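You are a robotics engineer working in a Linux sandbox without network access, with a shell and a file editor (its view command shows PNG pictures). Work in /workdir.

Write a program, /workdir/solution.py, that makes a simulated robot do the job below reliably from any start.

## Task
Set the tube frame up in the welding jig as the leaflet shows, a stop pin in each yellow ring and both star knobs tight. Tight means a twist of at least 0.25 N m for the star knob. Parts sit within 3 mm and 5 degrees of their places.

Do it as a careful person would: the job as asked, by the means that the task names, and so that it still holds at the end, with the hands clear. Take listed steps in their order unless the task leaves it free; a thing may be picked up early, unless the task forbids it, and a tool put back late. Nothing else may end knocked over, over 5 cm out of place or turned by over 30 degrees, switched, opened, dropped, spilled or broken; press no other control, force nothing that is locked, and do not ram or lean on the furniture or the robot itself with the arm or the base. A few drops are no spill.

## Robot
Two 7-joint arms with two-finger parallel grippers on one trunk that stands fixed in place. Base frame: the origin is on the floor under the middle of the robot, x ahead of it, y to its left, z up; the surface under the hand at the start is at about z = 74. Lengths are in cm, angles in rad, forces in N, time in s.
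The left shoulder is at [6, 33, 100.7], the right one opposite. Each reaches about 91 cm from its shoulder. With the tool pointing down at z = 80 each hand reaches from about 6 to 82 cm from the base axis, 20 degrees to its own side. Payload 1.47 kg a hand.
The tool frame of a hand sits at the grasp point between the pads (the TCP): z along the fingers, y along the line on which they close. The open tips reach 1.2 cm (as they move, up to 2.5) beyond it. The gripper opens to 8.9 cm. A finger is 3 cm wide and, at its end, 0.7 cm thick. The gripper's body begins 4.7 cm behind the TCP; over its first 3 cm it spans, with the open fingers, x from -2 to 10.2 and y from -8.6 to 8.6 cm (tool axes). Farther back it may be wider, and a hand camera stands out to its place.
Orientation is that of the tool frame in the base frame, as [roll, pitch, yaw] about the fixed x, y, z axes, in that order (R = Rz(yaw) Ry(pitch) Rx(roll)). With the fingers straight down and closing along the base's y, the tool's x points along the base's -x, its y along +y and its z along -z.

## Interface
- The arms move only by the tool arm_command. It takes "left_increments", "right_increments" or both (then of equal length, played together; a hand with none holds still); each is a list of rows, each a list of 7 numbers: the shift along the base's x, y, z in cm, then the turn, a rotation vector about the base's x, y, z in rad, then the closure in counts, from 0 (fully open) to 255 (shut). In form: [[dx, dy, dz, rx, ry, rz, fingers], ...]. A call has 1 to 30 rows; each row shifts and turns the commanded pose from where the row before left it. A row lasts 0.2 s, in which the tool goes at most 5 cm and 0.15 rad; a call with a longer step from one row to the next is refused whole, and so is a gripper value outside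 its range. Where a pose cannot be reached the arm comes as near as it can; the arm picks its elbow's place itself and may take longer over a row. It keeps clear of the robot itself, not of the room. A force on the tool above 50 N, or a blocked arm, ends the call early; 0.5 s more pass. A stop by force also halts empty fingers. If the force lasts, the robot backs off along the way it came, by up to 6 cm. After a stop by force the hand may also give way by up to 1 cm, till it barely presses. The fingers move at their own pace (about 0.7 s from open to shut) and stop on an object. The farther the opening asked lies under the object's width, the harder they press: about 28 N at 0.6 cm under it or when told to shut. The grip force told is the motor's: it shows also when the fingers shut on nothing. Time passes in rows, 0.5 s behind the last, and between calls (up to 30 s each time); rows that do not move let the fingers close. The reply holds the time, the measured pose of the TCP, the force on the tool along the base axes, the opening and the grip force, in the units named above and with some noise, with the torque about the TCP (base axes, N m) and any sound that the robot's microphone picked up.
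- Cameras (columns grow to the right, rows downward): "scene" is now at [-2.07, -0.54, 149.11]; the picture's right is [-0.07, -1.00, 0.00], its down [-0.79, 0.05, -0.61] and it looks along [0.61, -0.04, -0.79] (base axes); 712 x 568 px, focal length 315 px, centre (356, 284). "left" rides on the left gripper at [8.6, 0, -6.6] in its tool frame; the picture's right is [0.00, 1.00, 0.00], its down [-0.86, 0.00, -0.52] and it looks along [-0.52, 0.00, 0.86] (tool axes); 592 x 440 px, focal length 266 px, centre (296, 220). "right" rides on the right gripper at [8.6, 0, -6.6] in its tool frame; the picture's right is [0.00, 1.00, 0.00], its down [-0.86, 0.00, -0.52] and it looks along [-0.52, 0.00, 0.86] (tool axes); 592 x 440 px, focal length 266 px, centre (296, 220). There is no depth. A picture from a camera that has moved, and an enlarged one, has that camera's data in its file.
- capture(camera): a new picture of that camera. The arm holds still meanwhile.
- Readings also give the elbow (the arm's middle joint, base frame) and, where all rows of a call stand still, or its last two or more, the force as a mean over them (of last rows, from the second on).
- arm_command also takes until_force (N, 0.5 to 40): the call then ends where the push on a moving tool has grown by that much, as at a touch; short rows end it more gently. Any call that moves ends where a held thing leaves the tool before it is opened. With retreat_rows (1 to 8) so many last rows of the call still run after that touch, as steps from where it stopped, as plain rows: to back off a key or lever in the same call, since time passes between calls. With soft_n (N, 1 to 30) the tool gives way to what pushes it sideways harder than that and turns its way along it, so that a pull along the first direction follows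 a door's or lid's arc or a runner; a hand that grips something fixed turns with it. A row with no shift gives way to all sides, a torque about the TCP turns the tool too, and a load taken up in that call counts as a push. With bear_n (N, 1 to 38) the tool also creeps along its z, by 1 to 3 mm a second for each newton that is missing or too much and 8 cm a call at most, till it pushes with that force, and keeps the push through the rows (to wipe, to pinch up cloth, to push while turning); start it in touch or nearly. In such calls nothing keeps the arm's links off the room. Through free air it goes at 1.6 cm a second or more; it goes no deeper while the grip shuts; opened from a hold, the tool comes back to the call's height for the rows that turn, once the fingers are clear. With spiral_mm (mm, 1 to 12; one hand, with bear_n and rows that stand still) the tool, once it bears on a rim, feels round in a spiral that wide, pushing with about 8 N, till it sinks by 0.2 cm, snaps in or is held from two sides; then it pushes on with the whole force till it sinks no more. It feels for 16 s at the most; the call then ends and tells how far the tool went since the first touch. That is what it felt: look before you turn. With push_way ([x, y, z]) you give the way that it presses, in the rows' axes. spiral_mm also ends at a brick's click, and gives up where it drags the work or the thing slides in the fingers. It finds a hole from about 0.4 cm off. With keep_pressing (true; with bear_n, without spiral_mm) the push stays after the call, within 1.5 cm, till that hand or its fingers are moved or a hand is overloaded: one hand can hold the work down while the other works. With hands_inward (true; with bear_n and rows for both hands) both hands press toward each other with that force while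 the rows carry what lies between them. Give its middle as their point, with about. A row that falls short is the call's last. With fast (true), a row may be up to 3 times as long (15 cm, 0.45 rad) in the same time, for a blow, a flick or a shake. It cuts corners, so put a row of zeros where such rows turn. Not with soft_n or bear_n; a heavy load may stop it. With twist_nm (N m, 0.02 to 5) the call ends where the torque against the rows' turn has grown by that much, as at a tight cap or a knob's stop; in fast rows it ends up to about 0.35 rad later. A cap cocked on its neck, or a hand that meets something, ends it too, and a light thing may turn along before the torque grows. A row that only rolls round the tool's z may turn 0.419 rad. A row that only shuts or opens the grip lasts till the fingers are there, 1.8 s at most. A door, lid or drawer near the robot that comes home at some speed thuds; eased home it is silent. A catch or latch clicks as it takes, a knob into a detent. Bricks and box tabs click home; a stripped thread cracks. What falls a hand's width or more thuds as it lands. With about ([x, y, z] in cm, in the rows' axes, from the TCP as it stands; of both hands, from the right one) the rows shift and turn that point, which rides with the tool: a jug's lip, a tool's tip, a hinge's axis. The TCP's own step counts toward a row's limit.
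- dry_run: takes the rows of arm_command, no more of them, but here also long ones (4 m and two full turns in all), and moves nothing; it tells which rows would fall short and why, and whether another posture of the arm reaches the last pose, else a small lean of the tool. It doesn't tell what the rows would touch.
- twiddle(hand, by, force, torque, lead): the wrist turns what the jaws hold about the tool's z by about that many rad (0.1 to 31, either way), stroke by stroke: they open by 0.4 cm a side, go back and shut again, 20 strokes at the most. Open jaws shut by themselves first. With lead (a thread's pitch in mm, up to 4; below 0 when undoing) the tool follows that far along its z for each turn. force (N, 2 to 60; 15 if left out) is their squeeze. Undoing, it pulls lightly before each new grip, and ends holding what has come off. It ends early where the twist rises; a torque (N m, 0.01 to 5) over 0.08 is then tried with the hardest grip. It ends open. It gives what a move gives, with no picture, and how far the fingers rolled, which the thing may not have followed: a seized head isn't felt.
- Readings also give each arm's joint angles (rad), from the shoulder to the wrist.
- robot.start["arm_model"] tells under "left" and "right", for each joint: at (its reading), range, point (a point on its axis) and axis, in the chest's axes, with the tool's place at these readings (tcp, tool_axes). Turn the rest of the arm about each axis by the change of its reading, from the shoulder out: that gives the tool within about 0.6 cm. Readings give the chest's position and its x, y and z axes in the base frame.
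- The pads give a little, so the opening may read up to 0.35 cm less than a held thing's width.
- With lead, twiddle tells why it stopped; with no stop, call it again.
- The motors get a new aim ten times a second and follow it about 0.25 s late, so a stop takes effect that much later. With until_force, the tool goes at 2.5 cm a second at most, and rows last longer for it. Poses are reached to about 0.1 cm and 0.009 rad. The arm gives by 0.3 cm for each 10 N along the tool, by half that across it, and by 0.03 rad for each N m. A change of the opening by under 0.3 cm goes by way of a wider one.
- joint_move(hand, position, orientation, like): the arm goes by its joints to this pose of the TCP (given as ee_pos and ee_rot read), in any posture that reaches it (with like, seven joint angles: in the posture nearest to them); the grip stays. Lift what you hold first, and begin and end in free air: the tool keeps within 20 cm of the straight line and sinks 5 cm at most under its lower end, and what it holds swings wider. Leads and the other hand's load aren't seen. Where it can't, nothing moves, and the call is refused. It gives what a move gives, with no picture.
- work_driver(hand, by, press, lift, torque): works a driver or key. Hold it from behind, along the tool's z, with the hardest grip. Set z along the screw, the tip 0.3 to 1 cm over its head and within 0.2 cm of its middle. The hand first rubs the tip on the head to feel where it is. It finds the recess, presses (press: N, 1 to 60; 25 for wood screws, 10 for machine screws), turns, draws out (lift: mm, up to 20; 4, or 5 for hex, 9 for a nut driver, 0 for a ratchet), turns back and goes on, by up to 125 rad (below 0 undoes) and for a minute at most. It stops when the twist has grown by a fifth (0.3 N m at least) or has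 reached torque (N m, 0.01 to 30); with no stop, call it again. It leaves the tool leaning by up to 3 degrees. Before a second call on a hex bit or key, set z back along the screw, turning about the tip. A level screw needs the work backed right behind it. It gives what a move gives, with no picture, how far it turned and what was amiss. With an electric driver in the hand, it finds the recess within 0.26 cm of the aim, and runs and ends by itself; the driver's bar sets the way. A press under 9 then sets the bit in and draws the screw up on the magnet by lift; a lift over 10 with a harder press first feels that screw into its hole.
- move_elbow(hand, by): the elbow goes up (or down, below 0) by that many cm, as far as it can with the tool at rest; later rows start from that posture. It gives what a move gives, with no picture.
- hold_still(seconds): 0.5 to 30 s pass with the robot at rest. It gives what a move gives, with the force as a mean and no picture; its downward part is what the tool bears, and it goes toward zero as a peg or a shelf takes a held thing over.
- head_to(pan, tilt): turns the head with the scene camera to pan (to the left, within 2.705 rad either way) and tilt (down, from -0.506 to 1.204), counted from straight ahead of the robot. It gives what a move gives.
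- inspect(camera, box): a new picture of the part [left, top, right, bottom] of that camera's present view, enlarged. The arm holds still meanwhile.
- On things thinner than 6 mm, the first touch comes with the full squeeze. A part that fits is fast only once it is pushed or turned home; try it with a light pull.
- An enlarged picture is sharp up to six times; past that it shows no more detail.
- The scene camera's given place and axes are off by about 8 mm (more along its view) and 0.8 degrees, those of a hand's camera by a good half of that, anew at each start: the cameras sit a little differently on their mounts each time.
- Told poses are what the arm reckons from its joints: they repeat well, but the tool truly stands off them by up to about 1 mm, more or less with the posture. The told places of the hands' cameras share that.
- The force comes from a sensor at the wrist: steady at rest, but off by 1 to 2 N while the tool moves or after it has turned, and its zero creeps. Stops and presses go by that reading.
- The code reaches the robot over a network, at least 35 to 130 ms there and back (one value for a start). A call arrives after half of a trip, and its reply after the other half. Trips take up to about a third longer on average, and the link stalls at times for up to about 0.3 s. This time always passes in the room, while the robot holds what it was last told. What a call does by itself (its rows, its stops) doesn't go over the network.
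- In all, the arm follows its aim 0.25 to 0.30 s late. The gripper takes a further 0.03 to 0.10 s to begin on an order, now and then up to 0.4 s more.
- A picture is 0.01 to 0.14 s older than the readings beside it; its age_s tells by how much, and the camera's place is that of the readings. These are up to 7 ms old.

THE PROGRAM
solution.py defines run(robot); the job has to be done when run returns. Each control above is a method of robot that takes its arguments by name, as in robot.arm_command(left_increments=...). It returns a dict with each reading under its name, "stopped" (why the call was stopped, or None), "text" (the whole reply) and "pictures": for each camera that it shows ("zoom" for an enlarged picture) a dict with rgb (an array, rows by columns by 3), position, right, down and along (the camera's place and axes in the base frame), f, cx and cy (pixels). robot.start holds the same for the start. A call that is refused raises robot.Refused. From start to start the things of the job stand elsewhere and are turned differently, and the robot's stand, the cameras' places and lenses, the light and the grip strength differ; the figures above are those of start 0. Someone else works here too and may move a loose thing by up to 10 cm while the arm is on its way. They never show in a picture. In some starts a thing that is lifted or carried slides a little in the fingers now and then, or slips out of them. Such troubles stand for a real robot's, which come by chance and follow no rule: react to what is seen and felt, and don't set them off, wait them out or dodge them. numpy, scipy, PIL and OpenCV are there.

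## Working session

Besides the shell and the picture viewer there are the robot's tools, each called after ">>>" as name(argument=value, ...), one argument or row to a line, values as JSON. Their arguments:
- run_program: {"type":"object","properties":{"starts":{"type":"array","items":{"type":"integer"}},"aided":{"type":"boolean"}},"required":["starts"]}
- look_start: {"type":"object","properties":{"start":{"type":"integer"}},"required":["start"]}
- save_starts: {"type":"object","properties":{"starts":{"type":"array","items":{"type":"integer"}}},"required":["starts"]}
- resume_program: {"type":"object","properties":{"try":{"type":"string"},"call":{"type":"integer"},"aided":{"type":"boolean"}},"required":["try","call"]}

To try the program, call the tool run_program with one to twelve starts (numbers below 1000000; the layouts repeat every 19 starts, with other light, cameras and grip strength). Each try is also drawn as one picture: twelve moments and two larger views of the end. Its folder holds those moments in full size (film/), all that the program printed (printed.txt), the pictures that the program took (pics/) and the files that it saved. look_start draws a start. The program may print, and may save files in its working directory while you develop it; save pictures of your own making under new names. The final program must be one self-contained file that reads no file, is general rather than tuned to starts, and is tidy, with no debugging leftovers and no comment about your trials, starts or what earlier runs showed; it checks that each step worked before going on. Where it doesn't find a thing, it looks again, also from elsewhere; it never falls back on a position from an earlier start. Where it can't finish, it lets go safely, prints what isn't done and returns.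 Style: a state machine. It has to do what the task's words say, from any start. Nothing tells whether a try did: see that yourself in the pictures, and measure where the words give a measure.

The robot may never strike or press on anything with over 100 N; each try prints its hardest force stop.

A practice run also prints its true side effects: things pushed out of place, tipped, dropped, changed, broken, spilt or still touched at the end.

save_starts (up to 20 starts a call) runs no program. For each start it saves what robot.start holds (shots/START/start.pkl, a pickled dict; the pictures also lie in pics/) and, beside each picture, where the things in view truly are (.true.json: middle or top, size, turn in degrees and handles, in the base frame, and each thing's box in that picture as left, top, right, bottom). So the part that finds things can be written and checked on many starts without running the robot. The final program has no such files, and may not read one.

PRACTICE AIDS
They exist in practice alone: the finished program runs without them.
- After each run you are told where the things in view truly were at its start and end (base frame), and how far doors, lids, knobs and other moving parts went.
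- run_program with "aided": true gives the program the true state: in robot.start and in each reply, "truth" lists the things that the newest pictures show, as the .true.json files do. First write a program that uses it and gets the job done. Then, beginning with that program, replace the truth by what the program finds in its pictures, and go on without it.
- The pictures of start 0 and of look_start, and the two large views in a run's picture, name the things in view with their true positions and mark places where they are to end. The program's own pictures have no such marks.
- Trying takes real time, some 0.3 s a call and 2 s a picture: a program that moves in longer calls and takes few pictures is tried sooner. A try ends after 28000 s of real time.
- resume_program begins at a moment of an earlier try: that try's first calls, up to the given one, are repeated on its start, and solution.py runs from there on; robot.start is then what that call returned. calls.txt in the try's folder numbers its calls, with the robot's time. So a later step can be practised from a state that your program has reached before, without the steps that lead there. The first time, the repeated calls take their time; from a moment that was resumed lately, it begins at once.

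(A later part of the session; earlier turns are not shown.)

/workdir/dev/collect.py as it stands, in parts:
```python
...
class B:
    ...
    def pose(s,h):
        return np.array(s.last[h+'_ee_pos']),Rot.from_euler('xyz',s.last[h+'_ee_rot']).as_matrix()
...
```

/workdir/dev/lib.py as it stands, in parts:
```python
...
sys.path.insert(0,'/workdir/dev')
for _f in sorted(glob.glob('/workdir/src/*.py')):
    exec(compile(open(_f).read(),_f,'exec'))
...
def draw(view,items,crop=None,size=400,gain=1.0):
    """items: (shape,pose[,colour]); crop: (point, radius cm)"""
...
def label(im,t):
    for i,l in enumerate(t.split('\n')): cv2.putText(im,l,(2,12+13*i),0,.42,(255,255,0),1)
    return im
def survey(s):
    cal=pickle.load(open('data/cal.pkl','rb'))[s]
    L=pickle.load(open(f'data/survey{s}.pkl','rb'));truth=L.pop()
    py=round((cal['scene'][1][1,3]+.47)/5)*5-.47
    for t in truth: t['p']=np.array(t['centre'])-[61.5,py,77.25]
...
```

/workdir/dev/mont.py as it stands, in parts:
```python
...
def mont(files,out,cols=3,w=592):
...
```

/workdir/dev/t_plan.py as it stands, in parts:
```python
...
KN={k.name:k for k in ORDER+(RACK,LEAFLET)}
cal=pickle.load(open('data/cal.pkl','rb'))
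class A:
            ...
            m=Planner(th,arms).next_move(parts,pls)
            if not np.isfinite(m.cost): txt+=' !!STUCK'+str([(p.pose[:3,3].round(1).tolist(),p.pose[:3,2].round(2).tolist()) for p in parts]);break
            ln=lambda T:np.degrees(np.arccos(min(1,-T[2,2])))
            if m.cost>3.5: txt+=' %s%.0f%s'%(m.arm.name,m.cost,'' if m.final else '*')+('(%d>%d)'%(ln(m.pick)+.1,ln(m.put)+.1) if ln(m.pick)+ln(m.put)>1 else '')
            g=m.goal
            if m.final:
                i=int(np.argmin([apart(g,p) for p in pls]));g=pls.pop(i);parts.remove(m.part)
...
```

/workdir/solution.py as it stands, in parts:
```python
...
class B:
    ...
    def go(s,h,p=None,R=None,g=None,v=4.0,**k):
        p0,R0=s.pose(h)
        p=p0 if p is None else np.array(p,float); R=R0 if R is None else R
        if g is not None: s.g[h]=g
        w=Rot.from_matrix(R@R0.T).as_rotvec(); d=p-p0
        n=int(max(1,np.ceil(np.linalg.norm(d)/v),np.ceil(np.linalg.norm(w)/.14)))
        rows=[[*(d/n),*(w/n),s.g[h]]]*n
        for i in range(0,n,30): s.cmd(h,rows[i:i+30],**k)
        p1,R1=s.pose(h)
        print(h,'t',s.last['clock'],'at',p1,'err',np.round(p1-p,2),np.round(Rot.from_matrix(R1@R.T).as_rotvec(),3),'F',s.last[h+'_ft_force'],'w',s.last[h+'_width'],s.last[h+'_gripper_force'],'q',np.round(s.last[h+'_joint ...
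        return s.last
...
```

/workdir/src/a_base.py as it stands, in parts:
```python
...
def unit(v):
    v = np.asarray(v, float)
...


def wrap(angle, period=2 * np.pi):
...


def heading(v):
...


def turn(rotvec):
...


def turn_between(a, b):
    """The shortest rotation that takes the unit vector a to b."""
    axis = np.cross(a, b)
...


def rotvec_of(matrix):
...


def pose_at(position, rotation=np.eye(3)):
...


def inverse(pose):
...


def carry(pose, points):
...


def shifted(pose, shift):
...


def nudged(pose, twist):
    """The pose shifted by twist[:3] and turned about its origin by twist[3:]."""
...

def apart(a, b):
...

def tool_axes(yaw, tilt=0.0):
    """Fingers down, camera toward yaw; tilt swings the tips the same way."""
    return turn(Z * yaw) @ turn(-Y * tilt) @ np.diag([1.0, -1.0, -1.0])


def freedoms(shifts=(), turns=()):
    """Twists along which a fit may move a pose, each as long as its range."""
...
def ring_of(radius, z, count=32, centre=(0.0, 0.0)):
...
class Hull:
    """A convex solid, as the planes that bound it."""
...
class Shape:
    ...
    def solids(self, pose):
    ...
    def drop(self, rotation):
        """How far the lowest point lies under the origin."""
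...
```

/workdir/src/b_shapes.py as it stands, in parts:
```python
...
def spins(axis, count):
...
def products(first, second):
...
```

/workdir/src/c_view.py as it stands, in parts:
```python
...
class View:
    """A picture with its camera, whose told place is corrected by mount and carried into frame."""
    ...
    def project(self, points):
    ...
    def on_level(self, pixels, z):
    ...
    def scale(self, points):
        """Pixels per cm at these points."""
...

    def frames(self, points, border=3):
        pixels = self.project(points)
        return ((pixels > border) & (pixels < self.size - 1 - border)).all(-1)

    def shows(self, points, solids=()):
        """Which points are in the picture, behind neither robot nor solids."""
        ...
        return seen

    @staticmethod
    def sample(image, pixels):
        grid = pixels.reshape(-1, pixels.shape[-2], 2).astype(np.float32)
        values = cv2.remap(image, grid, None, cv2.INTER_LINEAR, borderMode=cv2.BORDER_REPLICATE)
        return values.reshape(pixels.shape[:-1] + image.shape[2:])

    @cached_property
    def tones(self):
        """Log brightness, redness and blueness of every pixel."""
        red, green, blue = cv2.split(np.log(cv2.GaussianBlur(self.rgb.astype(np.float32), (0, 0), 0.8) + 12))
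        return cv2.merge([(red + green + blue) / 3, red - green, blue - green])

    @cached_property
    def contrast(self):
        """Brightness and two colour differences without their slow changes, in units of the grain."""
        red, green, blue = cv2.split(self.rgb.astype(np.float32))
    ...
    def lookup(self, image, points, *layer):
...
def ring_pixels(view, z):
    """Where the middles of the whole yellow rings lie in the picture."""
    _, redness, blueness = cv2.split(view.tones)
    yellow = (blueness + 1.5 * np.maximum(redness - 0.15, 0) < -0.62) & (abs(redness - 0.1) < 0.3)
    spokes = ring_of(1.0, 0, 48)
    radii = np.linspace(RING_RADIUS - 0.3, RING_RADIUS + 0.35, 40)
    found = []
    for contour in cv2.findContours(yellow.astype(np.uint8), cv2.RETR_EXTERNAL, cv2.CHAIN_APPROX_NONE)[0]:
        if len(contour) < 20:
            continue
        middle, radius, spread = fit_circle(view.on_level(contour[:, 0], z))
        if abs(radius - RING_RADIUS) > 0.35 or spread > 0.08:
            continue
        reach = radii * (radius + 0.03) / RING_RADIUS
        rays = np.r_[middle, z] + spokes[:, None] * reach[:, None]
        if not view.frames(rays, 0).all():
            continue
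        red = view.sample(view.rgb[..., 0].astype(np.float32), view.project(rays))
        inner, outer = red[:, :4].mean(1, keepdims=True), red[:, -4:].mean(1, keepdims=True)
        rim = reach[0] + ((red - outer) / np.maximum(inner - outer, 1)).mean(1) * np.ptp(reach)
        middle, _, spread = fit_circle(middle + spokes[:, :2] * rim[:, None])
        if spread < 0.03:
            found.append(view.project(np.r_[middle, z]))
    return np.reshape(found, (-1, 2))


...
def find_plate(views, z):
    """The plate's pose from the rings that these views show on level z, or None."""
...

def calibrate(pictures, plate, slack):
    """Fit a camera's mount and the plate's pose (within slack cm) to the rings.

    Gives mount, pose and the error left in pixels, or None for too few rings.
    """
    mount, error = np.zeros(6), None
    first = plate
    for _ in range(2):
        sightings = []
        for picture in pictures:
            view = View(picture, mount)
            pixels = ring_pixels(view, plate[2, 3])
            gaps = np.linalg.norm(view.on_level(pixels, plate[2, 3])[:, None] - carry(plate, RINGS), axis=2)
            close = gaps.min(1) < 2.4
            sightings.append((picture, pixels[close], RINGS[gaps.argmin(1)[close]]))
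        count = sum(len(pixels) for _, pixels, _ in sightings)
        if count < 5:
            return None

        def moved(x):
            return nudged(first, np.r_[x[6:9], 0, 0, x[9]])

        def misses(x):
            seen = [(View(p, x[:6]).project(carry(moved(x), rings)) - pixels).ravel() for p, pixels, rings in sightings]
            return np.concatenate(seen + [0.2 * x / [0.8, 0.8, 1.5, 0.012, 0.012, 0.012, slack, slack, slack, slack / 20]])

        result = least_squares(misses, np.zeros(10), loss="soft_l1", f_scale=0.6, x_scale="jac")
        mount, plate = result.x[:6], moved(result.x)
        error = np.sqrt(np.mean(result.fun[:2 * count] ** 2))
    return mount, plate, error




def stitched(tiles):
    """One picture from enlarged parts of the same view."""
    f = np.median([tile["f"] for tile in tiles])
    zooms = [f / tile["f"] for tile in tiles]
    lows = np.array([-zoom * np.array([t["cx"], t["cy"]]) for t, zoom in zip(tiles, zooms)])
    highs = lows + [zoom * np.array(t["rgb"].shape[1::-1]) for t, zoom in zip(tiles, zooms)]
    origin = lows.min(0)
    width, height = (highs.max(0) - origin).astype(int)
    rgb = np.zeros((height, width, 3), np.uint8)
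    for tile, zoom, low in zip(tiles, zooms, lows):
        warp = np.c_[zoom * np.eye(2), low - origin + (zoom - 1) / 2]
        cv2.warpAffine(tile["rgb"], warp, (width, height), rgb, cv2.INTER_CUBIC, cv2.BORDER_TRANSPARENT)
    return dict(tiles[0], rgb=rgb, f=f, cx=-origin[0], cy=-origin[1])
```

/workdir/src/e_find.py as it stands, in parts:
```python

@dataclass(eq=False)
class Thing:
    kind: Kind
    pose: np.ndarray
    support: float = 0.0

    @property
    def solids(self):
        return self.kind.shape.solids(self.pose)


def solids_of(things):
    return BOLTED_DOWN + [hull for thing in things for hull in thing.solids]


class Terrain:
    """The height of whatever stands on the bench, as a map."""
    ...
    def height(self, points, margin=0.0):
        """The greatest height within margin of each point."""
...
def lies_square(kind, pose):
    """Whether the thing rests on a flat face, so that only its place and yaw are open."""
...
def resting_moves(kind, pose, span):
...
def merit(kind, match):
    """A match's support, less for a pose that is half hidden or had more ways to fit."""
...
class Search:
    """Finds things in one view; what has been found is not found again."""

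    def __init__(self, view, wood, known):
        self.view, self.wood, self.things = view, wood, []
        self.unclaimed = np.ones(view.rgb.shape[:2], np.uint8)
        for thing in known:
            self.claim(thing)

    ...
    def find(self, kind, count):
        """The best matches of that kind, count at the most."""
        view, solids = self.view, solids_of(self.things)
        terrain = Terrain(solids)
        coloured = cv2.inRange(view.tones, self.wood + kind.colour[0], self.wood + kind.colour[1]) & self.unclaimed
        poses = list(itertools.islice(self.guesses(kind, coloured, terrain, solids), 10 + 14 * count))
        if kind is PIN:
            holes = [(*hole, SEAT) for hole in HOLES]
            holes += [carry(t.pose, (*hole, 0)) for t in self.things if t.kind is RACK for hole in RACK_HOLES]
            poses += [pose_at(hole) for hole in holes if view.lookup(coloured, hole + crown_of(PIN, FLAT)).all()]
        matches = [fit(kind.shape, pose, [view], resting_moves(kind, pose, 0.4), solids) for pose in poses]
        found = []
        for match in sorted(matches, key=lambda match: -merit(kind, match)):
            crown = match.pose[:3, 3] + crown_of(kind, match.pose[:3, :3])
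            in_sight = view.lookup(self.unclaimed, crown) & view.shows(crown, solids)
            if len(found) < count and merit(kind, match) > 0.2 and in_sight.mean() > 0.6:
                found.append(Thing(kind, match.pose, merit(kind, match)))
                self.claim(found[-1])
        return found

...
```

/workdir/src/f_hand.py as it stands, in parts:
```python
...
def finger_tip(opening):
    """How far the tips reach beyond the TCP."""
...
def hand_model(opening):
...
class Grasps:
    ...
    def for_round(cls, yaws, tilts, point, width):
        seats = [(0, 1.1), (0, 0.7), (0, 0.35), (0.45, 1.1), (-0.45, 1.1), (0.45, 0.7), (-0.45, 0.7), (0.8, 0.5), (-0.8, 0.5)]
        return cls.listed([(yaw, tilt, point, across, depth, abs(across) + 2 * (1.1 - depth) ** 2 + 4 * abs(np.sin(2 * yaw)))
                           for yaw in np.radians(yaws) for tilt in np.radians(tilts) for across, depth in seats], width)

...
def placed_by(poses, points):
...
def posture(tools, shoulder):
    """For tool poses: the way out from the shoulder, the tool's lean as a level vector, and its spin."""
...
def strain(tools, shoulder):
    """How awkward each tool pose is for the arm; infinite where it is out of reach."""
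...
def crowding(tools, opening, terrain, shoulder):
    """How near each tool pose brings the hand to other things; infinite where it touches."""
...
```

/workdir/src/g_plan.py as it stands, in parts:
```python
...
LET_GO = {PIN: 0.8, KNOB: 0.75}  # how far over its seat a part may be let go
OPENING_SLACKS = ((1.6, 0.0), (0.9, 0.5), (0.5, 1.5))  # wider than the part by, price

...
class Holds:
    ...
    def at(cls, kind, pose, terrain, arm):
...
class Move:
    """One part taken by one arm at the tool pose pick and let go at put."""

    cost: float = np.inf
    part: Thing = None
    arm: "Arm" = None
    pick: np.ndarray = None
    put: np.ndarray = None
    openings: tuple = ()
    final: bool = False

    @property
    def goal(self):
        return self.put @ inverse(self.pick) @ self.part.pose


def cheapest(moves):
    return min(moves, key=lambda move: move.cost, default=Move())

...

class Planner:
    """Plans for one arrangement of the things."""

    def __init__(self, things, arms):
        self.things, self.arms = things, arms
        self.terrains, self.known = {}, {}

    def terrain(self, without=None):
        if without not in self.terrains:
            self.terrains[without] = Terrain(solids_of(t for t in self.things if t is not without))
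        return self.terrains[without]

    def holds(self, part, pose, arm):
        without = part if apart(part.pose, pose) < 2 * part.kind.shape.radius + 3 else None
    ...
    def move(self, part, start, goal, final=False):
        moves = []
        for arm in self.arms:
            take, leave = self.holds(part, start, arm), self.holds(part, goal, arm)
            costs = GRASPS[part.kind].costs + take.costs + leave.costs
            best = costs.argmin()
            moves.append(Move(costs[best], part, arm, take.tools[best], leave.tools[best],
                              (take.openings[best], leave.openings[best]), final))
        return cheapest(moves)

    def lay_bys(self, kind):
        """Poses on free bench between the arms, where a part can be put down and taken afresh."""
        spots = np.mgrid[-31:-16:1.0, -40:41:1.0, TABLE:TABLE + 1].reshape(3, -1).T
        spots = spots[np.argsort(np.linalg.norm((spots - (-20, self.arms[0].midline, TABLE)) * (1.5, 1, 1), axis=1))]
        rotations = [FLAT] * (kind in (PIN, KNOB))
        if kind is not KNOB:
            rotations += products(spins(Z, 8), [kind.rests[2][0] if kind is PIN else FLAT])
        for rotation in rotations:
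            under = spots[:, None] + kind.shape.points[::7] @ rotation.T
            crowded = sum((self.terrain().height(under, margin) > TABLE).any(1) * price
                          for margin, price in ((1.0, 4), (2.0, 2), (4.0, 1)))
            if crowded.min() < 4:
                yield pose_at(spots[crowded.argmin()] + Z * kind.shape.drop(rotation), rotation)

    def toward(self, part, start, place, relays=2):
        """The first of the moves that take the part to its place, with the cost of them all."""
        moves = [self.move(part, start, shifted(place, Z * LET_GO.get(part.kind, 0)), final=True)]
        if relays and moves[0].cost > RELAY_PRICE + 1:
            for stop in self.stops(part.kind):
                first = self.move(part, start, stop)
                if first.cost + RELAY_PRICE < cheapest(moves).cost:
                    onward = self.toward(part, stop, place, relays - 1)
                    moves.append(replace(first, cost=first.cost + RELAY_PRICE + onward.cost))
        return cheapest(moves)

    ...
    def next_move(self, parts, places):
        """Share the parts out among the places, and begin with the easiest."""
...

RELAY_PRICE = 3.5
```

```bash
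cd /workdir && python3 - <<'E'
s=open('src/f_hand.py').read()
s=s.replace('''        seats = [(0, 1.1), (0, 0.7), (0, 0.35), (0.45, 1.1), (-0.45, 1.1), (0.45, 0.7), (-0.45, 0.7), (0.8, 0.5), (-0.8, 0.5)]
''','''        seats = [(0, 1.1), (0, 0.7), (0, 0.35)]
        seats += [(side * across, depth) for side in (1, -1) for across, depth in ((0.5, 0.9), (0.4, 0.35), (0.8, 0.5), (1.25, 0.7))]
''')
open('src/f_hand.py','w').write(s)

s=open('src/g_plan.py').read()
s=s.replace('''                yield pose_at(spots[crowded.argmin()] + Z * kind.shape.drop(rotation), rotation)''','''                fall = LET_GO[PIN] if kind is PIN and rotation[2, 2] < 0.5 else 0.0
                yield pose_at(spots[crowded.argmin()] + Z * (kind.shape.drop(rotation) + fall), rotation)''')
s=s.replace('''

RELAY_PRICE = 3.5
''','''
    def shove(self, part, places):
        """The cheapest push along the bench after which the part can be taken."""
        shape, moves = part.kind.shape, []
        core = carry(part.pose, shape.points[::3] * (1, 0.8, 0.8))
        azimuth = 0.0 if part.kind in (PIN, KNOB) else heading(part.pose[:3, 0])
        for way in ring_of(1.0, 0, 8 if part.kind in (PIN, KNOB) else 4) @ turn(Z * azimuth).T:
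            for distance in (3.0, 6.0, 10.0, 15.0, 20.0):
                swept = core + np.arange(0.5, distance + 0.5, 0.5)[:, None, None] * way
                end = shifted(part.pose, distance * way)
                if (swept[..., 2] < self.terrain(part).height(swept)).any() or not on_bench(swept, 3.0).all():
                    break
                push = cheapest(self.push(part, way, distance, arm) for arm in self.arms)
                if push.cost < cheapest(moves).cost:
                    later = Thing(part.kind, end)
                    planner = Planner([later if t is part else t for t in self.things], self.arms)
                    moves.append(replace(push, cost=push.cost + 0.2 * distance + planner.next_move([later], places).cost))
        return cheapest(moves)

    def push(self, part, way, distance, arm):
        """Where the fingers come down behind the part, and where they end."""
        body = carry(part.pose, part.kind.shape.points) - part.pose[:3, 3]
        across = np.cross(Z, way)
        opening = 4.0 if np.ptp(body @ across) > 8 else 0.0
        rear = part.pose[:3, 3] + way * (body @ way).min() + Z * (body[:, 2].min() + 0.5)
        tools, prices = [], []
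        for yaw, tilt, back, aside in itertools.product(heading(way) + np.pi / 2 * np.arange(0, 4, 2 if opening else 1),
                                                        (0, 0.3, 0.6, 0.8, 1.0), (0.7, 1.5, 2.5, 3.5), (0, 0.5, -0.5, 1, -1)):
            axes = tool_axes(yaw, tilt)
            tips = hand_model(opening).fingers @ axes.T
            low = tips[tips[:, 2] < tips[:, 2].min() + 0.1]
            tools.append(pose_at(rear + aside * across - (back + (low @ way).max()) * way - low[:, 2].min() * Z, axes))
            prices.append(2 * abs(aside) + 0.3 * back)
        starts, backs = np.array(tools), np.tile(np.repeat((0.7, 1.5, 2.5, 3.5), 5), len(tools) // 20)
        costs = prices + crowding(starts, opening, self.terrain(), arm.shoulder) + arm.strain(starts)
        ends = starts.copy()
        for _ in range(12):
            ends[:, :3, 3] += np.outer(backs + distance, way) / 12
            costs += (crowding(ends, opening, self.terrain(part), arm.shoulder) + arm.strain(ends)) / 12
        best = costs.argmin()
        return Move(costs[best], part, arm, starts[best], ends[best], (opening, opening))
''')
s=s.replace("OPENING_SLACKS =","RELAY_PRICE = 3.5\nOPENING_SLACKS =")
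open('src/g_plan.py','w').write(s)

s=open('src/e_find.py').read()
s=s.replace('''def solids_of(''','''def on_bench(points, margin):
    low, high = np.transpose([TABLE_X, TABLE_Y])
    return ((points[..., :2] > low + margin) & (points[..., :2] < high - margin)).all(-1)


def solids_of(''')
open('src/e_find.py','w').write(s)

s=open('dev/t_plan.py').read()
s=s.replace("            if not np.isfinite(m.cost): txt","""            if not np.isfinite(m.cost):
                t1=time.time();sh=Planner(th,arms).shove(parts[0],pls)
                if np.isfinite(sh.cost):
                    d=sh.put[:3,3]-sh.pick[:3,3];txt+=' SHOVE%.0f %s %s %s %.0fs'%(sh.cost,sh.pick[:3,3],sh.pick[:3,2],d,time.time()-t1);parts[0].pose=shifted(parts[0].pose,d-unit(d));continue
            if not np.isfinite(m.cost): txt""")
open('dev/t_plan.py','w').write(s)
E
export OMP_NUM_THREADS=1; (python3 dev/t_plan.py 1 4 7 & python3 dev/t_plan.py 9 10; wait)
```

```text
1: STOP  R13*(60>30) R5(30>60) LONG  SHORT CROSS !!STUCK[([27.6, -29.4, -2.0], [0.0, 0.0, 1.0])] CLAMP STAR  38s
9: STOP  L6(45>45) LONG  R10(25>25) SHORT SHOVE11 [ -6.55 -22.39  -0.33] [ 0.  0. -1.] [11.5   0.08  0.  ] 6s R5*(15>15) CROSS CLAMP STAR  40s
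4: STOP  L11*(4>0) R4(30>60) SHOVE18 [ 8.77 22.32 -0.32] [ 0.  0. -1.] [3.7 0.  0. ] 6s L14*(15>0) L5(30>60) LONG  SHORT CROSS CLAMP STAR  38s
10: STOP  R8*(1>0) R4(30>60) L13*(60>30) R5(30>60) LONG  SHORT CROSS CLAMP STAR  36s
7: STOP  LONG  SHORT CROSS SHOVE11 [ 21.97 -38.36   0.06] [ 0.7  -0.15 -0.7 ] [-8.3   1.82  0.  ] 8s CLAMP STAR  50s
```

```bash
cd /workdir && cat > dev/t.py <<'E'
import sys;sys.argv=sys.argv[:1]
exec(open('dev/t_plan.py').read())
s=1
th=[Thing(KN[n],P,su) for n,P,su in pickle.load(open(f'data/found{s}.pkl','rb')) if KN[n] in(CROSS,LEAFLET,RACK)]
arms=[A(n,cal[s]['scene'][1]) for n in 'LR'];c=th[-1];print(th[0].solids[0].corners,c.solids[0].corners)
P=Planner(th,arms)
for w in (c.pose[:3,1],-c.pose[:3,1]):
  for d in(3,10,15): print(w,d,P.push(c,w,d,arms[1]).cost)
V,_,_=survey(1)
mont([v.rgb for v in V['right'][-2:]],'pics/m.png',2,592)
E
python3 dev/t.py
```

```text
[[ 21.58 -21.37  -3.25]
 [ 40.58 -21.35  -3.25]
 [ 40.55  21.05  -3.25]
 [ 21.55  21.03  -3.25]
 [ 37.78 -21.35  21.75]
 [ 40.58 -21.35  21.75]
 [ 40.55  21.05  21.75]
 [ 37.75  21.05  21.75]] [[ 26.55 -35.64  -0.75]
 [ 29.05 -35.56  -0.75]
 [ 29.05 -35.56  -3.25]
 [ 26.55 -35.64  -3.25]
 [ 26.15 -23.29  -0.75]
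 [ 28.65 -23.21  -0.75]
 [ 28.65 -23.21  -3.25]
 [ 26.15 -23.29  -3.25]]
[-1.   -0.03  0.  ] 3 inf
[-1.   -0.03  0.  ] 10 inf
[-1.   -0.03  0.  ] 15 inf
[ 1.    0.03 -0.  ] 3 3.5300823535403696
[ 1.    0.03 -0.  ] 10 inf
[ 1.    0.03 -0.  ] 15 inf
```

View /workdir/pics/m.png

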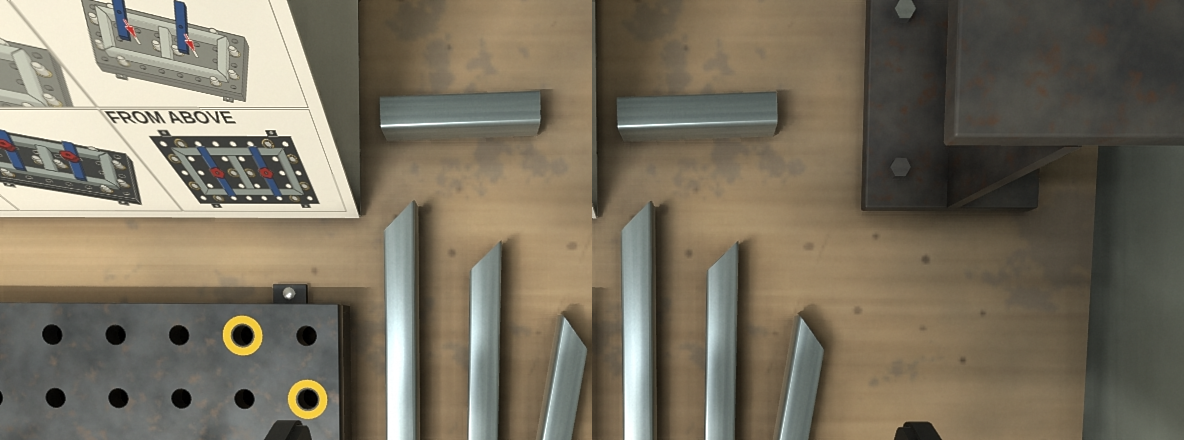

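```bash
cd /workdir && python3 - <<'E'
s=open('src/g_plan.py').read()
a=s.index('        rear = part.pose');b=s.index('        costs = prices')
s=s[:a]+'''        rear = part.pose[:3, 3] + way * (body @ way).min() + Z * (body[:, 2].min() + min(np.ptp(body[:, 2]), TUBE) / 2)
        ways = []
        for yaw, tilt in itertools.product(np.arange(0, 4, 2 if opening else 1) * np.pi / 2, (0, 0.3, 0.55, 0.7, 0.8, 0.9)):
            axes = tool_axes(heading(way) + yaw, tilt)
            tips = hand_model(opening).fingers @ axes.T
            tips = tips[tips[:, 2] < tips[:, 2].min() + 0.1]
            touching = rear - (tips @ way).max() * way - tips[:, 2].min() * Z
            ways += [(pose_at(touching + aside * across - back * way, axes), back, 2 * abs(aside) + 0.3 * back)
                     for back in (0.7, 1.2, 1.7, 2.3, 3.0) for aside in (0, 0.5, -0.5, 1, -1)]
        starts, backs, prices = map(np.array, zip(*ways))
'''+s[b:]
open('src/g_plan.py','w').write(s)

s=open('src/e_find.py').read()
s=s.replace('''    def __init__(self, view, wood, known):
        self.view, self.wood, self.things = view, wood, []
''','''    def __init__(self, view, known, phantoms=()):
        self.view, self.phantoms, self.things = view, phantoms, []
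        bench = np.mgrid[TABLE_X[0]:TABLE_X[1], TABLE_Y[0]:TABLE_Y[1], TABLE:TABLE + 1].reshape(3, -1).T
        tones = view.lookup(view.tones, bench[view.shows(bench, solids_of(known))])
        self.wood = np.median(tones, 0) if len(tones) else np.zeros(3)
''')
s=s.replace('''            if len(found) < count and merit(kind, match) > 0.2 and in_sight.mean() > 0.6:
''','''            disproved = any(t.kind is kind and apart(t.pose, match.pose) < 0.6 for t in self.phantoms)
            if len(found) < count and merit(kind, match) > 0.33 and in_sight.mean() > 0.6 and not disproved:
''')
s=s.replace('''    support: float = 0.0

    @property
    def solids(self):''','''    support: float = 1.0
    tight: bool = False

    def nearest_alike(self, pose):
        """That pose, turned in the way that needs the least turning from this one and looks the same."""
        if self.kind in (PIN, KNOB):
            return pose_at(pose[:3, 3], turn_between(self.pose[:3, 2], pose[:3, 2]) @ self.pose[:3, :3])
        alike = [pose @ pose_at(0, symmetry) for symmetry in self.kind.symmetries]
        return min(alike, key=lambda other: angle_between(self.pose, other))

    def sits_at(self, place):
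        off = self.pose[:3, 3] - place[:3, 3]
        if self.kind is KNOB:
            return np.hypot(*off[:2]) < 0.4 and -0.4 < off[2] < 1.3 and self.pose[2, 2] > 0.98
        slant = np.arccos(min(self.pose[2, 2], 1)) if self.kind is PIN else angle_between(self.pose, self.nearest_alike(place))
        return np.linalg.norm(off) < PLACE_TOLERANCE and slant < ANGLE_TOLERANCE

    @property
    def placed(self):
        return any(map(self.sits_at, self.kind.places))

    @property
    def solids(self):''')
s=s.replace('''

@dataclass(eq=False)
class Thing:''','''

PLACE_TOLERANCE = 0.24
ANGLE_TOLERANCE = 0.06


@dataclass(eq=False)
class Thing:''')
open('src/e_find.py','w').write(s)

s=open('src/a_base.py').read()
s=s.replace('''def tool_axes(''','''def angle_between(a, b):
    return float(np.linalg.norm(rotvec_of(b[:3, :3] @ a[:3, :3].T)))


def twist_between(a, b):
    return np.r_[b[:3, 3] - a[:3, 3], rotvec_of(b[:3, :3] @ a[:3, :3].T)]


def tool_axes(''')
open('src/a_base.py','w').write(s)

s=open('src/c_view.py').read()
a=s.index('def calibrate(');b=s.index('def stitched(')
s=s[:a]+'''def calibrate(pictures, plate, slack):
    """Fit a camera's mount, and the plate's pose within slack cm, to the rings; None if they don't agree."""
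    z = plate[2, 3]
    views = [View(picture) for picture in pictures]
    seeming = find_plate(views, z)
    if seeming is None:
        return None
    sightings = []
    for view in views:
        pixels = ring_pixels(view, z)
        gaps = np.linalg.norm(view.on_level(pixels, z)[:, None] - carry(seeming, RINGS), axis=2)
        close = gaps.min(1) < 2.4
        sightings.append((view.picture, pixels[close], RINGS[gaps.argmin(1)[close]]))

    def moved(x):
        return nudged(plate, np.r_[x[6:9], 0, 0, x[9]])

    def misses(x):
        seen = [(View(p, x[:6]).project(carry(moved(x), rings)) - pixels).ravel() for p, pixels, rings in sightings]
        return np.concatenate(seen + [0.2 * x / [0.8, 0.8, 1.5, 0.012, 0.012, 0.012, slack, slack, slack, slack / 20]])

    result = least_squares(misses, np.zeros(10), loss="soft_l1", f_scale=0.6, x_scale="jac")
    trace("calibrate", len(result.fun) // 2 - 5, result.x, np.sqrt(np.mean(result.fun[:-10] ** 2)), moved(result.x)[:3, 3], np.degrees(heading(moved(result.x)[:3, 0])))
    return (result.x[:6], moved(result.x)) if np.median(abs(result.fun)) < 1.0 else None


'''+s[b:]
s=s.replace('''    def frames(self''','''    def box_around(self, points, margin):
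        """The part of the picture, in its proportions, that holds the points with margin cm to spare."""
        pixels, spare = self.project(points), margin * self.scale(points.mean(0))
        low, high = np.clip([pixels.min(0) - spare, pixels.max(0) + spare], 0, self.size)
        half = self.size / 2 * np.clip(max(*((high - low) / self.size), self.scale(points.mean(0)) / 36), 1 / 6, 1)
        middle = np.clip((low + high) / 2, half, self.size - half)
        return np.r_[middle - half, middle + half]

    def frames(self''')
open('src/c_view.py','w').write(s)
E
cat > src/h_arm.py <<'E'

# --------------------------------------------------------------------------
# The robot
# --------------------------------------------------------------------------


class Setback(Exception):
    """A step did not turn out as planned."""


class Link:
    """Makes the robot's calls and keeps its latest readings."""

    def __init__(self, robot):
        self.robot, self.readings = robot, dict(robot.start)

    def call(self, control, **arguments):
        try:
            reply = getattr(self.robot, control)(**arguments)
        except self.robot.Refused as refusal:
            raise Setback(f"{control} was refused: {refusal}") from refusal
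        self.readings.update(reply)
        return reply

    def picture(self, camera, box=None):
        if box is None:
            return self.call("capture", camera=camera)["pictures"][camera]
        return self.call("inspect", camera=camera, box=np.round(box).astype(int).tolist())["pictures"]["zoom"]


def paced(poses, step):
    """One pose for each row of a move through these poses that starts and ends gently."""
    twists = [twist_between(a, b) for a, b in itertools.pairwise(poses)]
    marks = np.cumsum([0] + [max(np.linalg.norm(t[:3]) / step, np.linalg.norm(t[3:]) / 0.14, 1e-6) for t in twists])
    count = int(marks[-1]) + (3 if marks[-1] > 0.4 else 1)
    speeds = np.minimum(np.minimum(np.arange(count) + 1, count - np.arange(count)), 3)
    places = np.interp(speeds.cumsum() / speeds.sum() * marks[-1], marks, np.arange(len(marks))) * (1 - 1e-9)
    return [nudged(poses[int(place)], place % 1 * twists[int(place)]) for place in places]


def camera_pose(picture):
    view = View(picture)
    return pose_at(view.eye, view.axes.T)


class Arm:
    """One arm with its gripper and camera; poses are in the jig's frame."""

    def __init__(self, link, name):
        self.link, self.name, self.side = link, name, 1 if name == "left" else -1
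        self.mount, self.frame, self.usual_frame = np.zeros(6), np.eye(4), np.eye(4)
        self.lens = link.readings["pictures"][name]
        self.lens_in_tool = inverse(self.told_pose()) @ camera_pose(self.lens)
        self.told = self.told_pose()
        self.opening, self.parked, self.shunned = FULL_OPENING, False, []

    def reading(self, name):
        return self.link.readings[f"{self.name}_{name}"]

    def told_pose(self):
        return pose_at(self.reading("ee_pos"), Rotation.from_euler("xyz", self.reading("ee_rot")).as_matrix())

    def call(self, control, **arguments):
        reply = self.link.call(control, **arguments)
        self.told = self.told_pose()
        return reply

    @property
    def pose(self):
        return self.frame @ self.told

    @property
    def shoulder(self):
        return carry(self.usual_frame, np.add(self.link.readings["chest position"], (6, 33 * self.side, 0)))

    @property
    def model(self):
        return hand_model(round(self.reading("width"), 1))

    def strain(self, tools):
        """As strain, and dearer round the poses at which something went wrong."""
        cost = strain(tools, self.shoulder)
        for pose in self.shunned:
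            unlike = np.linalg.norm((tools - pose)[..., :3, :] / (0.5, 0.5, 0.5, 2.0), axis=(-2, -1))
            cost = cost + 4 * np.exp(-unlike ** 2)
        return cost

    def follow(self, poses, **options):
        """Go through the poses, one a row; gives why that ended early, or None."""
        back = self.frame[:3, :3]
        closure = round(255 * (1 - min(self.opening / FULL_OPENING, 1)))
        rows = [(twist_between(a, b).reshape(2, 3) @ back).round(5).ravel().tolist() + [closure]
                for a, b in itertools.pairwise([self.pose, *poses])]
        for first in range(0, len(rows), 30):
            reply = self.call("arm_command", **{f"{self.name}_increments": rows[first:first + 30]}, **options)
            if reply["stopped"]:
                trace("stopped", reply["stopped"], self.reading("ft_force"), twist_between(poses[-1], self.pose))
                return reply["stopped"]
        return None

    def go(self, *legs, step=4.5):
        """Move freely along each list of poses in turn."""
        poses = [self.pose]
        for leg in legs:
            poses += paced([poses[-1], *leg], step)
        stopped = self.follow(poses[1:] + poses[-1:] * 2)
        if stopped:
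            raise Setback(f"the {self.name} arm was stopped: {stopped}")
        if apart(self.pose, poses[-1]) > 0.7 or angle_between(self.pose, poses[-1]) > 0.06:
            trace("short", twist_between(poses[-1], self.pose), self.reading("joint angles"))
            self.shunned.append(poses[-1])
            raise Setback(f"the {self.name} arm fell short")

    def settle(self, pose):
        """Close in on a pose nearby."""
        for _ in range(3):
            if apart(self.pose, pose) > 0.025 or angle_between(self.pose, pose) > 0.003:
                self.go([pose], step=2.0)
        trace("settled", twist_between(pose, self.pose) * [1, 1, 1, 57, 57, 57])

    def feel(self, poses, force, step=0.45):
        """Move slowly till the push has grown by force; gives how far short of the end that was."""
        self.follow(paced([self.pose, *poses], step) + poses[-1:], until_force=force)
        return apart(self.pose, poses[-1])

    def set_fingers(self, opening):
        self.opening = opening
        self.follow([self.pose] * 3)
        return self.reading("width")

    def travel(self, goal, terrain, load=np.zeros((0, 3)), land=True):
        """Go over whatever is in the way, no higher than it takes; load is points in the tool's frame."""
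        hands = self.model, hand_model(round(max(self.opening, self.reading("width")), 1))
        points = np.concatenate([load] + [np.r_[hand.fingers, hand.body] for hand in hands])
        start, routes = self.pose, []
        (_, lean0, spin0), (_, lean1, spin1) = posture(start, self.shoulder), posture(goal, self.shoulder)
        length = apart(start, goal) + 12 * (abs(spin1 - spin0) + np.linalg.norm(lean1 - lean0))
        shares = np.linspace(0, 1, int(length / 1.5) + 2)
        for bulge in (0, 0.15, 0.3):
            poses = []
            for share in shares:
                position = (1 - share) * start[:3, 3] + share * goal[:3, 3] - X * bulge * length * np.sin(np.pi * share)
                yaw = heading(position - self.shoulder) + spin0 + share * (spin1 - spin0)
                poses.append(pose_at(position, turn(np.cross(lean0 + share * (lean1 - lean0), Z)) @ tool_axes(yaw)))
            poses = np.array(poses)
            swept = placed_by(poses, points)
            needs = np.maximum((terrain.height(swept, 1.75) + 1.5 - swept[..., 2]).max(1), 0)
            poses[:, 2, 3] += (needs - 0.6 * length * abs(shares - shares[:, None])).max(1)
            routes.append((needs.max() + 12 * bulge + np.minimum(strain(poses, self.shoulder), 30).mean(), list(poses)))
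        route = min(routes, key=lambda entry: entry[0])[1]
        trace("travel", self.name, goal[:3, 3], "top", max(p[2, 3] for p in route), "ends", route[0][2, 3] - start[2, 3], route[-1][2, 3] - goal[2, 3])
        self.go(route[:1], route[1:], *[[goal]] * land, step=3.5 if len(load) else 4.5)
        trace("joints", self.reading("joint angles"), self.reading("elbow"))

    def swing(self, position, joints):
        self.call("joint_move", hand=self.name, position=position, orientation=[np.pi, 0.0, 0.0], like=joints)
        if np.linalg.norm(self.told[:3, 3] - position) > 3:
            raise Setback(f"the {self.name} arm did not get to its waiting place")

    def park(self):
        """Lift the hand out of the other arm's way and out of the scene camera's view."""
        if not self.parked:
            self.swing([27.0, 42.0 * self.side, 123.0], [-0.4, -0.64, 0.0, 1.82, 0.0, 1.97, -0.4])
            self.parked = True

    def unpark(self):
        self.parked = False
        self.swing([60.0, 27.0 * self.side, 101.0], [0.1, 0.15, 0.0, 1.7, 0.0, 1.3, 0.1])

    @property
    def ready_pose(self):
        return self.frame @ pose_at((60.0, 27.0 * self.side, 101.0), tool_axes(0))

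    @property
    def contorted(self):
        return np.abs(self.reading("joint angles"))[[0, 2, 4]].max() > 1.7

    def look(self, points=None, margin=3.0):
        """A view from the hand, enlarged round the points if there are any."""
        box = None
        if points is not None:
            lens = self.told @ self.lens_in_tool
            aimed = dict(self.lens, **dict(zip(("right", "down", "along", "position"), lens[:3].T)))
            box = View(aimed, self.mount, self.frame).box_around(points, margin)
        picture = self.link.picture(self.name, box)
        self.told = camera_pose(picture) @ inverse(self.lens_in_tool)
        return self.view_of(picture)

    def view_of(self, picture):
        return View(picture, self.mount, self.frame, [hull.at(self.pose) for hull in self.model.jaws])

    def sight_jig(self, view, centre, solids):
        """Tie the arm's frame afresh to the holes that show round centre; gives the view in that frame."""
        moves = freedoms(0.3 * np.eye(3), np.diag([0.004, 0.004, 0.008]))
        moves[:, :3] -= np.cross(moves[:, 3:], centre)
        match = fit(PLATE_FACE, np.eye(4), [view], moves, solids)
        trace("jig", carry(match.pose, centre) - centre, 57 * rotvec_of(match.pose[:3, :3]), match.support, match.seen)
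        if match.support > 0.35:
            self.frame = inverse(match.pose) @ self.frame
        return self.view_of(view.picture)


class Head:
    """The scene camera."""

    def __init__(self, link):
        self.link, self.mount, self.frame = link, np.zeros(6), np.eye(4)
        self.lens = link.readings["pictures"]["scene"]

    def view_of(self, picture, screens=()):
        return View(picture, self.mount, self.frame, screens)

    def look(self, points, margin=3.0, arm=None):
        screens = [hull.at(arm.pose) for hull in arm.model.jaws + arm.model.bulk] if arm else []
        return self.view_of(self.link.picture("scene", self.view_of(self.lens).box_around(points, margin)), screens)

    def panorama(self):
        """The whole bench, put together from enlarged pictures."""
        whole = self.view_of(self.lens)
        bench = np.mgrid[TABLE_X[0]:TABLE_X[1], TABLE_Y[0]:TABLE_Y[1] + 1, TABLE:2:4].reshape(3, -1).T
        pixels = whole.project(bench[whole.frames(bench, 0)])
        size = np.round(whole.size * max(whole.f / 1450, 1 / 6))

        def starts(values, span):
            return np.linspace(values.min(), values.max() - span, int(np.ptp(values) // (span - 4)) + 1)

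        tiles = []
        for top in starts(pixels[:, 1], size[1]):
            for left in starts(pixels[abs(pixels[:, 1] - top - size[1] / 2) < size[1] / 2, 0], size[0]):
                corner = np.clip(np.round((left, top)), 0, whole.size - size)
                tiles.append(self.link.picture("scene", np.r_[corner, corner + size]))
        return self.view_of(stitched(tiles))
E
cat > src/i_job.py <<'E'

# --------------------------------------------------------------------------
# The state machine
# --------------------------------------------------------------------------

BENCH_HEIGHT = 74.0  # roughly; the hand cameras measure it
HOVER = {PIN: 3.1, LONG: 2.9, SHORT: 3.2, CROSS: 3.1, CLAMP: 3.9, KNOB: 2.7}
LEAD_IN = {LONG: (0.25, 0.6, 0.3), SHORT: (-0.2, 1.7, 0.8)}  # aside along the tube's y, till this height, home by that
CONVINCING = 0.4
MAX_SETBACKS = 30
MAX_MOVES = 70


class State(Enum):
    CALIBRATE = auto()
    SURVEY = auto()
    CHOOSE = auto()
    SEEK = auto()
    APPROACH = auto()
    GRIP = auto()
    CARRY = auto()
    LOWER = auto()
    RELEASE = auto()
    SHOVE = auto()
    TIGHTEN = auto()
    RECOVER = auto()
    FINISH = auto()
    END = auto()


class JigJob:
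    """Each state is a method of the same name that gives the next state."""

    def __init__(self, robot):
        self.link = Link(robot)
        self.head = Head(self.link)
        self.arms = [Arm(self.link, "left"), Arm(self.link, "right")]
        self.things, self.phantoms = [], []
        self.move = Move()
        self.held = None       # the carried part's pose in the tool's frame
        self.goal = None       # where that part is to be let go
        self.calibrated = False
        self.surveyed = False  # nothing was touched since the last survey
        self.setbacks = self.moves = self.searches = 0

    def run(self):
        state = State.CALIBRATE
        while state is not State.END:
            trace("==", state.name, self.link.readings["clock"])
            try:
                state = getattr(self, state.name.lower())()
            except Setback as setback:
                print(f"{state.name.lower()}: {setback}")
                self.setbacks += 1
                state = State.RECOVER if self.setbacks < MAX_SETBACKS + 3 else State.END
        for task in self.undone():
            print("Not done:", task)

    # What is known

    def open_places(self, kind):
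        return [place for place in kind.places if not any(t.kind is kind and t.sits_at(place) for t in self.things)]

    def loose(self, kind):
        return [t for t in self.things if t.kind is kind and not t.placed]

    def slack_knobs(self):
        return [t for t in self.things if t.kind is KNOB and t.placed and not t.tight]

    def undone(self):
        tasks = [f"{len(self.open_places(kind))} x {kind.name} not in place" for kind in ORDER if self.open_places(kind)]
        return tasks + ["star knob not tight"] * len(self.slack_knobs())

    def next_kind(self):
        return next((kind for kind in ORDER if self.open_places(kind)), None)

    def solids(self, without=None):
        return solids_of(t for t in self.things if t is not without)

    def terrain(self, without=None):
        return Terrain(self.solids(without))

    def clear_away(self, but=None):
        """Park every arm but that one, and make that one ready."""
        for arm in self.arms:
            arm.frame = arm.usual_frame
            if not arm.parked and (arm is not but or arm.contorted):
                arm.travel(arm.ready_pose, self.terrain())
                arm.unpark() if arm is but else arm.park()
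        if but and but.parked:
            but.unpark()

    # Finding things

    def calibrate(self):
        for arm in self.arms:
            arm.park()
        plate, picture = self.sight_plate()
        plates = []
        for arm in self.arms:
            arm.frame = arm.usual_frame = inverse(plate)
            self.clear_away(but=arm)
            result = calibrate(self.calibration_pictures(arm), plate, 3.0)
            if result is None:
                raise Setback(f"the {arm.name} camera does not make out the jig")
            arm.mount, arm.usual_frame = result[0], inverse(result[1])
            plates.append(result[1])
        self.clear_away()
        result = calibrate([picture], nudged(plates[0], twist_between(*plates) / 2), 0.001)
        if result is None:
            raise Setback("the cameras disagree about the jig")
        self.head.mount, self.head.frame = result[0], inverse(result[1])
        self.calibrated = True
        return State.SURVEY

    def sight_plate(self):
        """The plate's rough pose in the base frame, and an enlarged picture of it."""
        z = BENCH_HEIGHT - TABLE
        for pan in (0.0, 0.5, -0.5):
            self.link.call("head_to", pan=pan, tilt=0.92)
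            self.head.lens = self.link.picture("scene")
            whole = View(self.head.lens)
            spots = whole.on_level(np.argwhere(whole.yellow)[:, ::-1], z)
            spots = spots[np.hypot(*spots.T[:2]) < 90]
            if len(spots):
                view = self.head.look(np.median(spots, 0)[None], 23.0)
                plate = find_plate([view], z)
                if plate is not None:
                    return plate, view.picture
        raise Setback("the jig is not to be seen")

    @staticmethod
    def calibration_pictures(arm):
        outward = unit(-arm.shoulder * (1, 1, 0))
        middle = -outward * max(6, np.hypot(*arm.shoulder[:2]) - 61)
        pictures = []
        for aside, height, spin, tilt in ((10, 18, -1.7, 0), (10, 13, 0, 0), (-10, 13, 0, 0), (-10, 18, 1.7, 0),
                                          (0, 13, 1.0, 0), (0, 13, 0, 0.7)):
            position = middle + arm.side * aside * np.cross(Z, outward) + height * Z
            arm.go([pose_at(position, tool_axes(heading(outward) + arm.side * spin, tilt))])
            arm.call("hold_still", seconds=0.6)
            pictures.append(arm.look().picture)
        return pictures

    def survey(self):
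        """Look the whole bench over: check what is in place, and find everything else anew."""
        self.clear_away()
        view = self.head.panorama()
        kept = [t for t in self.things if t.placed]
        for part in list(kept):
            match = fit(part.kind.shape, part.pose, [view], resting_moves(part.kind, part.pose, 0.3),
                        solids_of(t for t in kept if t is not part))
            trace("kept", part.kind.name, match.pose[:3, 3], match.support, match.seen)
            if match.seen > 0.25:
                part.pose = match.pose
                if match.support < 0.3 or not part.placed:
                    kept.remove(part)
        search = Search(view, kept, self.phantoms)
        for kind in (LEAFLET, RACK, KNOB, CLAMP, LONG, SHORT, CROSS, PIN):
            missing = max(len(kind.places), 1) - sum(t.kind is kind for t in kept)
            if missing:
                search.find(kind, missing)
        self.things, self.surveyed = search.things, True
        sketch("survey", [view], [(t.kind.shape, t.pose) for t in self.things])
        trace("found", *[(t.kind.name, t.pose[:3, 3], t.pose[2, 2], t.support) for t in self.things if t not in kept])
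        return State.CHOOSE

    def seek(self):
        """Look for the next part with the hand cameras, where the scene camera may not see it."""
        kind = self.next_kind()
        self.searches += 1
        self.things = [t for t in self.things if t not in self.loose(kind)]
        for spot in SEEK_SPOTS:
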